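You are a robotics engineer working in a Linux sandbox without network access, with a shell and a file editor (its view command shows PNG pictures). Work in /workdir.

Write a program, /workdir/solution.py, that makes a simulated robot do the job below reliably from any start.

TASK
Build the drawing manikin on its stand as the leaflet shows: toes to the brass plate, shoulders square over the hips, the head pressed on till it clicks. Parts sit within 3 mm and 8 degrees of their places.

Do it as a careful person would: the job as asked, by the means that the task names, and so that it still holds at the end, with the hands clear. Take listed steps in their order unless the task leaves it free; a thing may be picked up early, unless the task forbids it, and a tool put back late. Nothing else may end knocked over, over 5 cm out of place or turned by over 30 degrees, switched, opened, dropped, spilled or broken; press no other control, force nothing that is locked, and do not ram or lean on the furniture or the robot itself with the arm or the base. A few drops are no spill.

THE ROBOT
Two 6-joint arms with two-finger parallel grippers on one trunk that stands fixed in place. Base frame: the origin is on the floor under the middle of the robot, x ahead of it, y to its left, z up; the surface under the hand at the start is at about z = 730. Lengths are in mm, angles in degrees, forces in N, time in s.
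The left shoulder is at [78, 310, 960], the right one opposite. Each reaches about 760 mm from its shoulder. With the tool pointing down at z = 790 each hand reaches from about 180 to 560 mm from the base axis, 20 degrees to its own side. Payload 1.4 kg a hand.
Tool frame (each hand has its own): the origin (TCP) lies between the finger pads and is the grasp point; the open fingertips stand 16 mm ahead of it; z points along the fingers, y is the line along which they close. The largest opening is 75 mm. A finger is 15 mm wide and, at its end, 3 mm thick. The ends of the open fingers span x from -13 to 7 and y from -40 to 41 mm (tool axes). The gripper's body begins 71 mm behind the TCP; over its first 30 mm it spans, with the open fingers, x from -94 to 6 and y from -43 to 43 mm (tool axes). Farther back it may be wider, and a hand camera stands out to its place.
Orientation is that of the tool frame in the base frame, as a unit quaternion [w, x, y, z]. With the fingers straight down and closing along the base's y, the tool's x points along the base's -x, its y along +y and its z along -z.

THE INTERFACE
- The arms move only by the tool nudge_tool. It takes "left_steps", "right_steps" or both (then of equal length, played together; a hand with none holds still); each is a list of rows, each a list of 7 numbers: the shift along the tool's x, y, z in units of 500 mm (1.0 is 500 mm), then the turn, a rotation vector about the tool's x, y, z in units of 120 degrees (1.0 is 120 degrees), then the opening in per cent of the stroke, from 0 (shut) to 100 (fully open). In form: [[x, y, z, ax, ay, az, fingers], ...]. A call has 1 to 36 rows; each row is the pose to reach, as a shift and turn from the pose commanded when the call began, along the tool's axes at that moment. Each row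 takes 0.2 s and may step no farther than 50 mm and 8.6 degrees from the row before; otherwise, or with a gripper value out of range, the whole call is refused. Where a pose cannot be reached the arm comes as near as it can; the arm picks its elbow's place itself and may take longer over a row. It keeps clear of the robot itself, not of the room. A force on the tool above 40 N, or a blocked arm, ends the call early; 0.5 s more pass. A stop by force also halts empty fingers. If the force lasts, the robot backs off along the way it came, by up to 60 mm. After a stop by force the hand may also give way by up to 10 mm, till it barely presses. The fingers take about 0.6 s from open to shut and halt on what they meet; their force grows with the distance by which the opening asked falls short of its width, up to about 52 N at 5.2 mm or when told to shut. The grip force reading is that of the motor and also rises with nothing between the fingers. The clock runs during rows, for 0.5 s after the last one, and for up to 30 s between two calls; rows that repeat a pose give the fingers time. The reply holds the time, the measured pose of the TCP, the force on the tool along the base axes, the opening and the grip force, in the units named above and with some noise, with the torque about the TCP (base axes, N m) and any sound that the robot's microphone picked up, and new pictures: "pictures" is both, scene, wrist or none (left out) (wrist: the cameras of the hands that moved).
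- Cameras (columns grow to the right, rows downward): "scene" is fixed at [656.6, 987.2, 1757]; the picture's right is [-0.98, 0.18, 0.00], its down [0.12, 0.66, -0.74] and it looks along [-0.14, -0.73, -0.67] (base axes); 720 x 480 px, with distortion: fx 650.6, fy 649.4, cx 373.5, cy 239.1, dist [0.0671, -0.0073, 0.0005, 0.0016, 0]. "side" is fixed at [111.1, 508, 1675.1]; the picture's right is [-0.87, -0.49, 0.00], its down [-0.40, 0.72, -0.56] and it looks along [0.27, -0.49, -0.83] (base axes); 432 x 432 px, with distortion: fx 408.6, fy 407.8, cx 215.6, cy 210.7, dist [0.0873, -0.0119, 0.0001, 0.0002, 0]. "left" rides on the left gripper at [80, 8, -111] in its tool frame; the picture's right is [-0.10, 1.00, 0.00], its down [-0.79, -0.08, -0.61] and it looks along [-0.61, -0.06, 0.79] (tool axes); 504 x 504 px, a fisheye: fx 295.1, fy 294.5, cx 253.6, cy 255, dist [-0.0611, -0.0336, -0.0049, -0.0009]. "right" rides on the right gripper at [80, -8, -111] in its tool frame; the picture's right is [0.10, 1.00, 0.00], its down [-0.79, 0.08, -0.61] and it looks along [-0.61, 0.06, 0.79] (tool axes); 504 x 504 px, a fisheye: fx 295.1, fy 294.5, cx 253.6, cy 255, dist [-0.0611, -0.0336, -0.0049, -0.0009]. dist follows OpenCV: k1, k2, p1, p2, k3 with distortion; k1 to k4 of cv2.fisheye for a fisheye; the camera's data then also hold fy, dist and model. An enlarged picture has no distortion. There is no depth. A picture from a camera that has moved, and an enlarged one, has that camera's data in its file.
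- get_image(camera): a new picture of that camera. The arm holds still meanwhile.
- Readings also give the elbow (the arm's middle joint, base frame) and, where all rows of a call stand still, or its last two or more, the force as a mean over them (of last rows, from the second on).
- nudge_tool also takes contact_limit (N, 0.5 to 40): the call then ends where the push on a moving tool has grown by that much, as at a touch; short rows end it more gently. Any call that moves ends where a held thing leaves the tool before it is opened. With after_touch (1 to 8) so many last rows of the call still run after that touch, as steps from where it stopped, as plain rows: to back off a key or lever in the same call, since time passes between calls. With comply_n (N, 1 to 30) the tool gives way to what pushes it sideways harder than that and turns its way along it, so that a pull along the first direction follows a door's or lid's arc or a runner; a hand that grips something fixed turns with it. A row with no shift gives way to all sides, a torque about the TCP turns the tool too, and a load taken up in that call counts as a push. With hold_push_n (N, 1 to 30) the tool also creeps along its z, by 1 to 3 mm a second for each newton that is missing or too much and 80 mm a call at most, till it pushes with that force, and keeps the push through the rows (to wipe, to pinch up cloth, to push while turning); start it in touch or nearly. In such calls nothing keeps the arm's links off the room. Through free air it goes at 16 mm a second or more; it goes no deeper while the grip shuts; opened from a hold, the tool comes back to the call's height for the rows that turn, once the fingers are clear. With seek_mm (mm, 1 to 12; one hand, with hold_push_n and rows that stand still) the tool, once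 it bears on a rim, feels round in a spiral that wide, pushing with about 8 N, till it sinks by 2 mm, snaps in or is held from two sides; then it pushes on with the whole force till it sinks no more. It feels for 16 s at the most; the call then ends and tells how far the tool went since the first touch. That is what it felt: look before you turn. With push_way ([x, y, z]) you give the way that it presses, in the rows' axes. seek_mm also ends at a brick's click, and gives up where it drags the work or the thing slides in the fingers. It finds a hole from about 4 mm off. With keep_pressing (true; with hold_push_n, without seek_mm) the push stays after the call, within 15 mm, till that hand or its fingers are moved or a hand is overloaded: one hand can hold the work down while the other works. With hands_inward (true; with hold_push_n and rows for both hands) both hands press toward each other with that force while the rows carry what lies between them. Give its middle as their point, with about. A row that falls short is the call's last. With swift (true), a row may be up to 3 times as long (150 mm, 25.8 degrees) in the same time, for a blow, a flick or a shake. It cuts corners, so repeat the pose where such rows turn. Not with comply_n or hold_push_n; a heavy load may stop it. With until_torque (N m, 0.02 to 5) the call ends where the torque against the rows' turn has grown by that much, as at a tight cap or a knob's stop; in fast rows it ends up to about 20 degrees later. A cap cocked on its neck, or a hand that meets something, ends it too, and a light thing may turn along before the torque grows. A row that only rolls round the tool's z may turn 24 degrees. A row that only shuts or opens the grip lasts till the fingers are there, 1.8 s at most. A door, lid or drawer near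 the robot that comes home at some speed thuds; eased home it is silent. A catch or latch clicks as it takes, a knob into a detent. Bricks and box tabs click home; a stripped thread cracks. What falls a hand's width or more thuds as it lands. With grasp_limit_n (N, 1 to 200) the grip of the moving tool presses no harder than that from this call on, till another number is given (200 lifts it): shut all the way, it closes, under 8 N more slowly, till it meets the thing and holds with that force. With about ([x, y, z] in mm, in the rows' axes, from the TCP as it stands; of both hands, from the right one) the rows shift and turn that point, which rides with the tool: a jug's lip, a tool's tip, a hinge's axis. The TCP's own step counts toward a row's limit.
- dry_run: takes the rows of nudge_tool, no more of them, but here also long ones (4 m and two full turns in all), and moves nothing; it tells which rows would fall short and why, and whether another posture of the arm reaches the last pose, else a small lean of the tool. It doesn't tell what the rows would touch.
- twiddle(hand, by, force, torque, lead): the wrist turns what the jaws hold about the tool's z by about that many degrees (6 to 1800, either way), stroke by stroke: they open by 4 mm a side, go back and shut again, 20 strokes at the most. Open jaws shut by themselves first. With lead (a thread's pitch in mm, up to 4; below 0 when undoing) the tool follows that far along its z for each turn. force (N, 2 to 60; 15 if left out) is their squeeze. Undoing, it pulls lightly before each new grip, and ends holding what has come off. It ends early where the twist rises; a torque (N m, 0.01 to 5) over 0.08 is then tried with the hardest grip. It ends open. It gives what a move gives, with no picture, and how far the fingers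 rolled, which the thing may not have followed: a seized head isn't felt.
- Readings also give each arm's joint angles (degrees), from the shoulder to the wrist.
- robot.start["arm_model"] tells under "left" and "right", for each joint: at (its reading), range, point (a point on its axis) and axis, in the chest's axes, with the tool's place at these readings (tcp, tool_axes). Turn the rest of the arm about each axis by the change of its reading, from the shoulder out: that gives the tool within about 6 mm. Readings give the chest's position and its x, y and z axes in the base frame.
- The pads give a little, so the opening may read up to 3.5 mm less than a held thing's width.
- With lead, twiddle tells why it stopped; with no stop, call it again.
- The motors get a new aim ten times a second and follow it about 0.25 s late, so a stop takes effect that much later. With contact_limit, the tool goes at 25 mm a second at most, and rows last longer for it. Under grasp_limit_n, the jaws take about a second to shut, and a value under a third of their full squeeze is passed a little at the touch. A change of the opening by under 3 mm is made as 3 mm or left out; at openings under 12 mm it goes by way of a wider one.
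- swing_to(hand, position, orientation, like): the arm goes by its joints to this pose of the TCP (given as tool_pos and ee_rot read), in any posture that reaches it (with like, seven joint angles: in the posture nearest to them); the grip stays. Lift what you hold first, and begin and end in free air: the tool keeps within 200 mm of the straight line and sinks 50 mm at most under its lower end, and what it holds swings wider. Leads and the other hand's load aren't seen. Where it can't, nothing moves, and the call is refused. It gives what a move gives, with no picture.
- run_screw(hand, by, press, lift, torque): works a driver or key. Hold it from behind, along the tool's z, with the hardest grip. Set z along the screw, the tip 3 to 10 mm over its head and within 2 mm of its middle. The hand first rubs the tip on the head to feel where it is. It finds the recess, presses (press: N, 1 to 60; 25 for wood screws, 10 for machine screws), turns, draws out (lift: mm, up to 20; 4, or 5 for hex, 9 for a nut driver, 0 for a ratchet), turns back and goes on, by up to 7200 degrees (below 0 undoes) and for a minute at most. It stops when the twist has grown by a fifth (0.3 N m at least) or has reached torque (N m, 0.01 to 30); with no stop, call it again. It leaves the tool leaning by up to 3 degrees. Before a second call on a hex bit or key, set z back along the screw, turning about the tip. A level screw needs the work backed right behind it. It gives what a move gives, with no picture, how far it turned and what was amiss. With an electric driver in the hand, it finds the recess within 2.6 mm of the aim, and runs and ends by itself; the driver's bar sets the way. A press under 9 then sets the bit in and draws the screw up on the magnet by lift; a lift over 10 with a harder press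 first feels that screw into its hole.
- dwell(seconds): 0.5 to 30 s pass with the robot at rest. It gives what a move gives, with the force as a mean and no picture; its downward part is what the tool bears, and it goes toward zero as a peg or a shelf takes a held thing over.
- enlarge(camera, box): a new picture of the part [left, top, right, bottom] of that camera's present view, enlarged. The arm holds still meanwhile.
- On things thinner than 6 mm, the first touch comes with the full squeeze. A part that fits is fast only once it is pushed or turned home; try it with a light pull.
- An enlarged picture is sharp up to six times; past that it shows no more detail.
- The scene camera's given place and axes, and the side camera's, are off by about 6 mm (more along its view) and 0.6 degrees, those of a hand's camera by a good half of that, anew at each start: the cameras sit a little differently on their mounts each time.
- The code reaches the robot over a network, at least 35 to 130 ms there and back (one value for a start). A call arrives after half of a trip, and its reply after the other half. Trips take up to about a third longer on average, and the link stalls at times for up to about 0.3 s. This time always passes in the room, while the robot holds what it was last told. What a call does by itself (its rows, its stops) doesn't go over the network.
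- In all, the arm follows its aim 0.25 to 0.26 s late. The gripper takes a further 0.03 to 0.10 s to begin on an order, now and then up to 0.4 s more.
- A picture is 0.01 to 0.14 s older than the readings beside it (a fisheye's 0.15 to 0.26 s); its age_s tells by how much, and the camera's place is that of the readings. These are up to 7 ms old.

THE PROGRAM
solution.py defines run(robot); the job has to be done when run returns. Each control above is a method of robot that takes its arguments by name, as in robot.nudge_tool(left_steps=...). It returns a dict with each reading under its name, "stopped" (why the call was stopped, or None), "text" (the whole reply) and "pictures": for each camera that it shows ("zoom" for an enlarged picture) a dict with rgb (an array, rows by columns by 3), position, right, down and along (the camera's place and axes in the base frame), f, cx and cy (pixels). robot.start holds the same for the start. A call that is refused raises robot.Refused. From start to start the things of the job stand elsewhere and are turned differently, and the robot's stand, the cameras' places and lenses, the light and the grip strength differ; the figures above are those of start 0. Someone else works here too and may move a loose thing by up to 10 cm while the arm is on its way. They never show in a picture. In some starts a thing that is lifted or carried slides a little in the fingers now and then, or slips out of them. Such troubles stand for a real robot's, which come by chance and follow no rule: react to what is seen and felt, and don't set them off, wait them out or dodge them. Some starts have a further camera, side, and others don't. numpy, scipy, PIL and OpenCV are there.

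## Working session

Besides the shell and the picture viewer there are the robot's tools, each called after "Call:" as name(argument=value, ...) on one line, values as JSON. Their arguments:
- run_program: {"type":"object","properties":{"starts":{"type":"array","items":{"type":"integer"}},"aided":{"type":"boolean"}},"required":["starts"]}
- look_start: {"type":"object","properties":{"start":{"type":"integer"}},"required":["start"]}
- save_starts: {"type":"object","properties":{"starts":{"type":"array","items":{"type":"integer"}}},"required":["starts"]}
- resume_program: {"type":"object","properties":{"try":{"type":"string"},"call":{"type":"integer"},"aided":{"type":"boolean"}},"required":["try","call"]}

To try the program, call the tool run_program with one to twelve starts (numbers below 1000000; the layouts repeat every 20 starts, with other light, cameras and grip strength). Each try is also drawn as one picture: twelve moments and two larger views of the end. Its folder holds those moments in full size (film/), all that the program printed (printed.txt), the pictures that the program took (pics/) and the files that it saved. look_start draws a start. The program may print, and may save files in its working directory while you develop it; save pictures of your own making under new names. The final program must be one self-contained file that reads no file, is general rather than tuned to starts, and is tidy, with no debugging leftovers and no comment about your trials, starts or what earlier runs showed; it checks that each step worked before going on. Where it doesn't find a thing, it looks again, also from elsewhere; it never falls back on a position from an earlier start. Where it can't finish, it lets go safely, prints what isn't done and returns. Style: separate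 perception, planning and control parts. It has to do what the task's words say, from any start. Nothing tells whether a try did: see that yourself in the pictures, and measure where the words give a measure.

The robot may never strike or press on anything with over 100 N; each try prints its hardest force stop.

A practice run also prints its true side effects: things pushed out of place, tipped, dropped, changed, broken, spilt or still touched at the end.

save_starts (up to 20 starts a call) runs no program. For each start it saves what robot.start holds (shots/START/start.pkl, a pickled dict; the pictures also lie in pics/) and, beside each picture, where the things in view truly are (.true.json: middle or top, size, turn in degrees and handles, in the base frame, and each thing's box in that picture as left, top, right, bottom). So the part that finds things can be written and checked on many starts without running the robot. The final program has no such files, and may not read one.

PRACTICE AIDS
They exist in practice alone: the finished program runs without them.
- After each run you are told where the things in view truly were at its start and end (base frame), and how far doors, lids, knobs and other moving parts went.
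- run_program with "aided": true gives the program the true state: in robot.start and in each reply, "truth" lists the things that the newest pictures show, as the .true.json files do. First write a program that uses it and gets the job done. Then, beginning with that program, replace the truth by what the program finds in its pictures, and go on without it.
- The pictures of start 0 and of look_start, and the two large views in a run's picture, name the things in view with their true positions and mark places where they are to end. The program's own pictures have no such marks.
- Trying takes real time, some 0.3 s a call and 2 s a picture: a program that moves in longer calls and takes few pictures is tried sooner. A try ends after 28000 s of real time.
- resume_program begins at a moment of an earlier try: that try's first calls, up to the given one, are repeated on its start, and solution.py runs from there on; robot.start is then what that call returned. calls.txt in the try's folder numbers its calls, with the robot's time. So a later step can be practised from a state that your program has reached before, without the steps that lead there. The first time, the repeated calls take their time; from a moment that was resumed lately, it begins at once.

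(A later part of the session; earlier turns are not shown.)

```bash
cd /workdir && ls runs/044_start77/film | tr '\n' ' '; python - <<'E'
import glob,cv2,numpy as np
fs=sorted(glob.glob('runs/044_start77/film/*scene*')) or sorted(glob.glob('runs/044_start77/film/*.png'))
ims=[]
for f in fs[:8]:
    im=cv2.imread(f); h,w=im.shape[:2]
    im=cv2.resize(im[int(h*.55):int(h*.98),int(w*.33):int(w*.68)],(450,370),interpolation=cv2.INTER_CUBIC); im=np.clip(im*1.5,0,255).astype(np.uint8); cv2.putText(im,f.split('/')[-1],(3,14),0,0.5,(0,255,255),1); ims.append(im)
cv2.imwrite('v.png',np.vstack([np.hstack(ims[i:i+4]) for i in (0,4)]))
E
for d in runs/038_* runs/042_*; do echo $d; grep -E "IDEAL (right|left) (hand|forearm|upper)" $d/log.txt | sed 's/.*IDEAL//' | sed "s/('hips'[^)]*), //" | cut -c1-200; done
```

```text
00_0s.png 01_73s.png 02_185s.png 03_373s.png 04_730s.png 05_1020s.png 06_1265s.png 07_1744s.png 08_2399s.png 09_2952s.png 10_3455s.png 11_4036s.png runs/038_start66
 right upper arm [('chest', [1.2, -0.6, 0.7, -0.1, 0.3, 0.1]), ('right u', [1.4, -0.5, 1.1, -0.4, -0.3, 0.2])]
 left upper arm [('chest', [1.1, 0.6, 0.5, 0.0, 0.4, 0.3]), ('left up', [1.8, 0.6, 1.1, 0.6, 0.3, 0.0])]
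 right forearm [('chest', [0.9, 0.0, 0.4, 0.1, 0.2, 0.3]), ('right f', [1.6, 1.0, 0.9, -1.5, 0.1, 0.4])]
 left forearm [('chest', [0.7, 0.5, 0.2, 0.3, -0.1, -0.0]), ('left fo', [0.6, -1.0, 0.7, 2.2, -0.4, 0.0])]
 right hand [('chest', [1.4, 0.4, 0.0, 0.2, -0.1, 0.5]), ('right h', [1.9, 3.4, 0.1, -3.9, 0.4, -0.4])]
 left hand [('chest', [1.4, 0.3, 0.4, -0.0, -0.1, -0.5]), ('left ha', [1.2, -3.4, 0.2, 4.1, -0.1, 0.2])]
runs/038_start68
 right upper arm [('chest', [1.2, -0.4, 0.8, -0.1, 0.4, 0.8]), ('right u', [1.0, -0.5, 0.9, -0.4, -0.5, 0.9])]
 left upper arm [('chest', [1.3, 0.5, 0.6, 0.1, 0.4, 0.5]), ('left up', [2.1, 0.5, 0.9, 0.6, 0.2, 0.2])]
 right forearm [('chest', [0.9, -0.4, 0.5, -0.1, 0.1, 0.4]), ('right f', [0.8, 0.5, 0.7, -1.7, -0.5, 0.4])]
 left forearm [('chest', [1.0, 0.2, 0.4, 0.2, -0.1, 0.4]), ('left fo', [1.5, -1.0, 0.9, 2.0, -0.5, 0.4])]
 right hand [('chest', [1.0, -0.0, 0.6, -0.4, -0.1, 0.5]), ('right h', [0.3, 3.6, 0.4, -3.3, -0.4, 0.7])]
 left hand [('chest', [1.5, -0.1, 0.5, -0.2, -0.2, -0.5]), ('left ha', [0.8, -3.5, 0.4, 4.0, -0.4, -2.8])]
runs/042_start33
 right upper arm [('chest', [1.3, -0.3, 0.8, -0.3, 0.2, 0.5]), ('right u', [1.1, -0.1, 1.4, -0.3, -0.6, 0.5])]
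 left upper arm [('chest', [1.0, 0.8, 0.6, -0.1, 0.4, 0.9]), ('left up', [2.1, 1.0, 1.0, 0.2, 0.3, 0.6])]
 right forearm [('chest', [0.9, 0.3, 0.3, -0.2, 0.0, 0.7]), ('right f', [0.6, 1.6, 1.1, -1.6, -0.5, 0.6])]
 left forearm [('chest', [0.8, 0.8, 0.3, -0.0, 0.1, 0.9]), ('left fo', [2.6, -0.2, 0.4, 2.1, 0.3, 0.8])]
 right hand [('chest', [0.4, 0.8, 0.4, -0.4, 0.1, 0.7]), ('right h', [-0.4, 4.8, 0.9, -4.9, -0.4, 0.1])]
 left hand [('chest', [0.7, 0.9, 0.4, -0.3, -0.1, 0.1]), ('left ha', [1.1, -2.3, 0.1, 4.3, 0.2, 1.1])]
runs/042_start37
 right upper arm [('chest', [1.3, 0.0, 0.8, -0.3, 0.2, 0.4]), ('right u', [1.2, 0.2, 1.3, -0.1, -0.5, 0.5])]
 left upper arm [('chest', [0.8, 1.1, 0.7, -0.2, 0.3, -0.1]), ('left up', [1.2, 1.5, 0.8, 0.8, -0.2, -0.2])]
 right forearm [('chest', [0.6, 0.5, 0.5, -0.2, -0.1, -0.3]), ('right f', [1.4, 1.6, 1.3, -2.7, 0.3, -0.3])]
 left forearm [('chest', [0.6, 1.0, 0.4, -0.1, 0.1, -0.1]), ('left fo', [0.9, 0.2, 0.4, 2.6, -0.1, -0.1])]
 right hand [('chest', [0.8, 1.0, 0.3, -0.1, 0.0, 0.3]), ('right h', [0.4, 4.2, 0.6, -4.2, -0.1, -0.3])]
 left hand [('chest', [1.1, 1.1, 0.3, -0.3, 0.2, -0.5]), ('left ha', [1.3, -2.1, -0.2, 4.2, -0.2, 0.4])]
runs/042_start66
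 right upper arm [('chest', [1.0, -0.5, 0.5, -0.1, 0.3, -0.2]), ('right u', [1.5, -0.4, 1.0, -1.0, -0.5, -0.1])]
 left upper arm [('chest', [1.2, 0.6, 0.3, 0.0, 0.4, 0.0]), ('left up', [1.6, 0.4, 0.9, -0.0, -0.0, -0.2])]
 right forearm [('chest', [0.8, -0.0, 0.3, -0.1, 0.2, 0.3]), ('right f', [1.2, 1.1, 0.8, -1.7, -0.6, 0.4])]
 left forearm [('chest', [0.8, 0.4, 0.1, 0.2, -0.0, 0.1]), ('left fo', [1.0, -1.2, 0.6, 1.8, -0.9, 0.1])]
 right hand [('chest', [1.4, 0.2, -0.0, 0.2, 0.1, 1.2]), ('right h', [0.1, 3.5, 0.0, -4.0, -0.3, 0.2])]
 left hand [('chest', [1.1, 0.3, 0.3, 0.0, 0.3, -0.5]), ('left ha', [1.0, -3.5, 0.2, 4.4, -0.2, -0.2])]
runs/042_start68
 right upper arm [('chest', [1.4, -0.2, 0.6, -0.1, 0.4, 0.3]), ('right u', [1.6, -0.2, 0.8, -0.4, -0.2, 0.4])]
 left upper arm [('chest', [1.5, 0.5, 0.4, 0.1, 0.4, -0.1]), ('left up', [1.8, 0.4, 0.7, 0.3, -0.3, -0.3])]
 right forearm [('chest', [1.3, 0.0, 0.3, -0.0, -0.0, 0.1]), ('right f', [1.4, 1.0, 0.7, -1.7, -0.5, 0.1])]
 left forearm [('chest', [1.3, 0.5, 0.3, 0.1, -0.1, -0.1]), ('left fo', [1.4, -0.9, 0.6, 1.5, -0.3, -0.0])]
 right hand [('chest', [1.3, 0.2, 0.5, -0.4, 0.3, 0.4]), ('right h', [1.5, 4.0, 0.4, -3.9, 0.1, 0.0])]
 left hand [('chest', [1.7, 0.2, 0.3, -0.2, 0.2, -0.5]), ('left ha', [1.3, -3.1, 0.3, 4.2, -0.5, 0.7])]
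```

View /workdir/v.png

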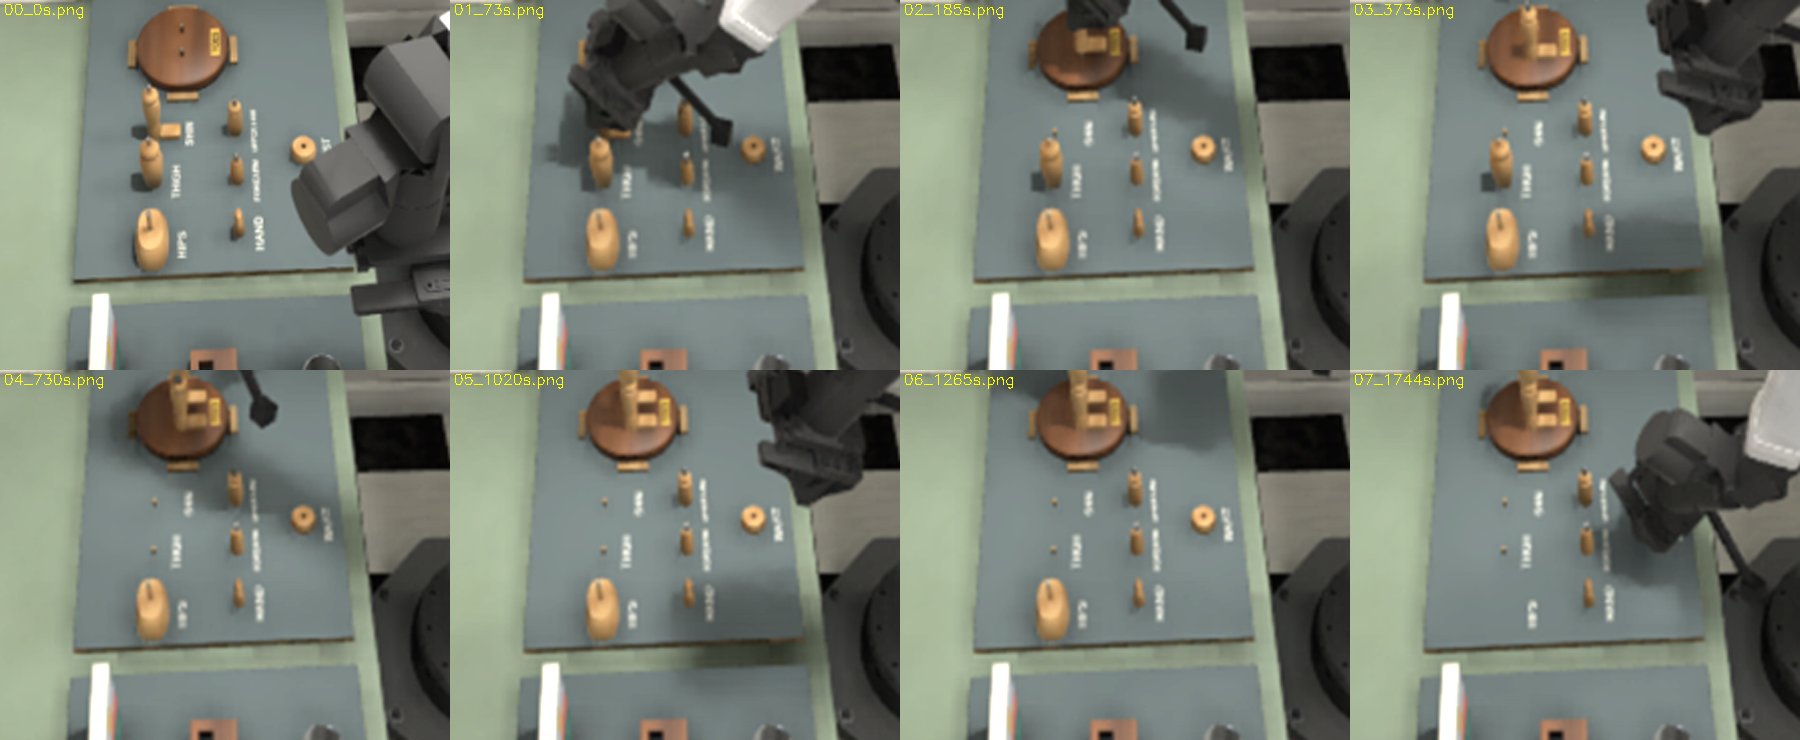

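```bash
cd /workdir && grep -E "get_image" runs/044_start77/calls.txt | awk '$2>1200 && $2<1750' | tr '\n' ';'; python - <<'E'
import glob,re,cv2,numpy as np
fs=sorted(glob.glob('runs/044_start77/pics/*.png'),key=lambda f:int(re.findall(r'(\d+)_[a-z]+\.png',f)[0]))
N=lambda f:int(re.findall(r'(\d+)_[a-z]+\.png',f)[0])
w=[f for f in fs if 'zoom' not in f and 440<N(f)<620]; print([f.split('/')[-1] for f in w])
n0=[N(f) for f in w if 'left' in f][0]
sel=[f for f in fs if N(f)>=n0][:18]
ims=[]
for f in sel:
    im=cv2.resize(cv2.imread(f),(310,310)); im=np.clip(im*1.3,0,255).astype(np.uint8); cv2.putText(im,f.split('/')[-1],(3,14),0,0.5,(0,255,255),1); ims.append(im)
cv2.imwrite('v.png',np.vstack([np.hstack(ims[i:i+6]) for i in (0,6,12)]))
E
```

```text
473 1298.5 s get_image;481 1308.5 s get_image;490 1329.6 s get_image;527 1468.2 s get_image;541 1494.4 s get_image;554 1513.0 s get_image;614 1696.5 s get_image;['452_left.png', '531_left.png', '539_left.png', '548_left.png', '587_left.png', '602_left.png', '615_right.png']
```

View /workdir/v.png

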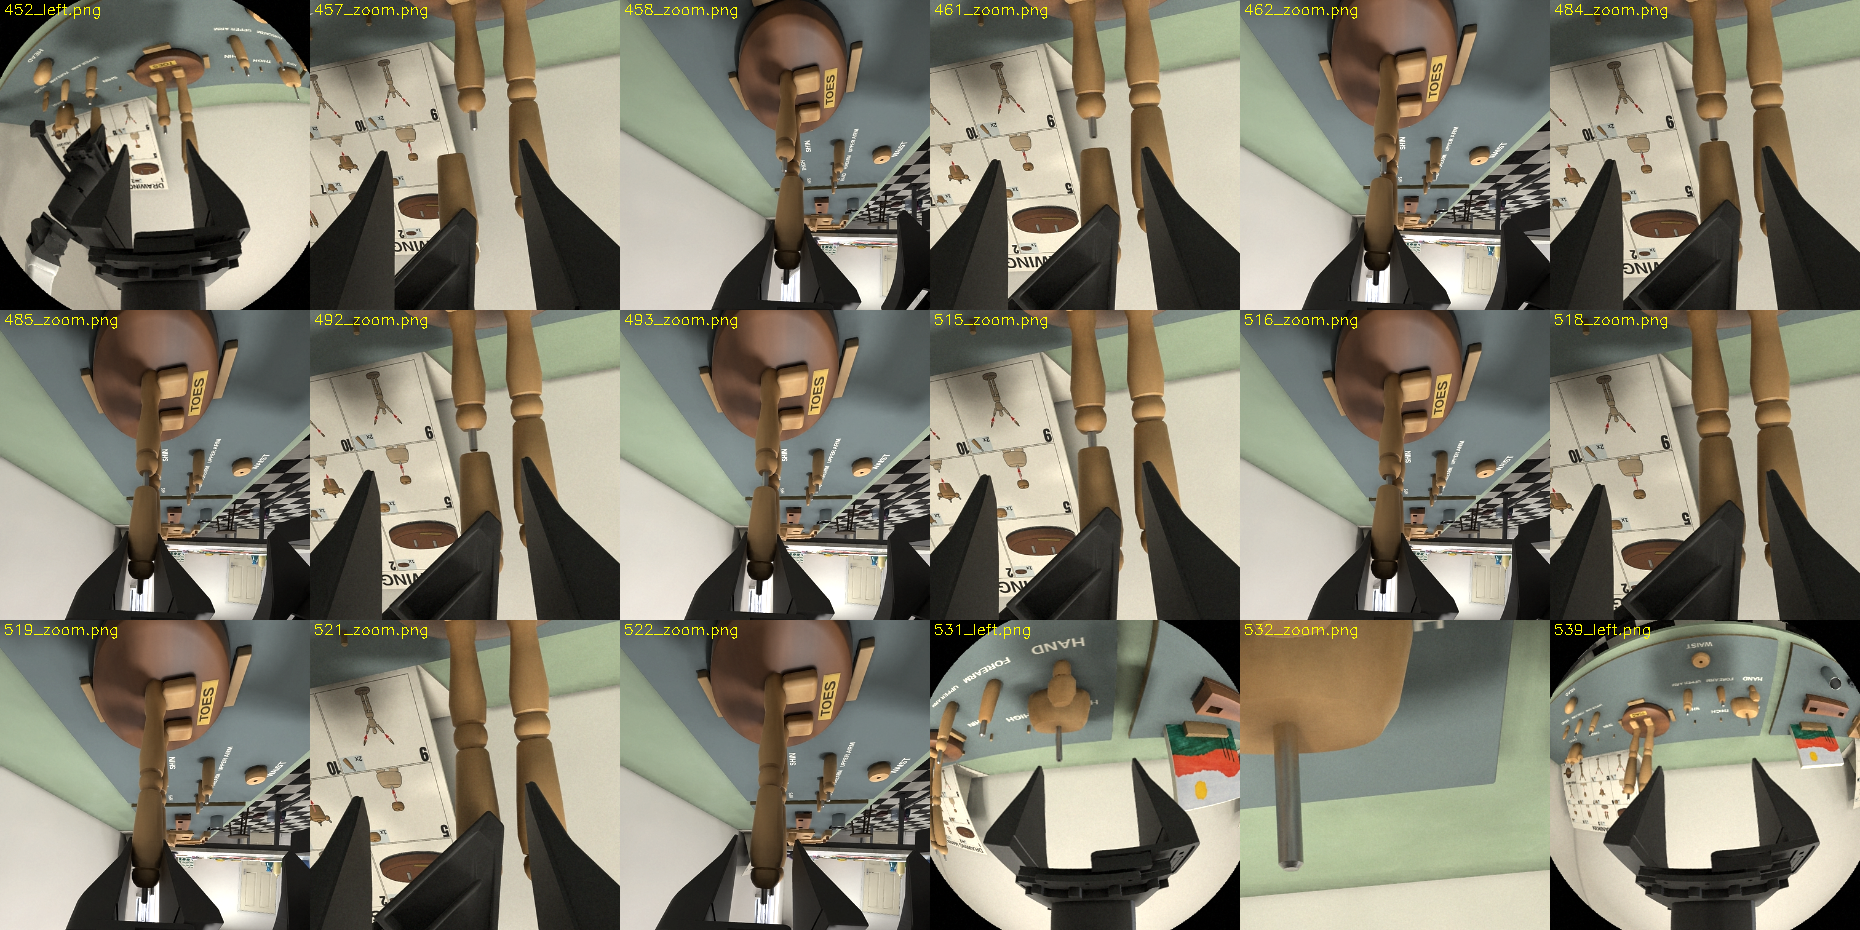

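```bash
cd /workdir && cmp solution.py runs/044_start83/solution.py && echo same; cat runs/044_*/printed.txt | sort | uniq -c
```

```text
same
     12 The manikin is built.
      1 hips: the hips is not where it was
```

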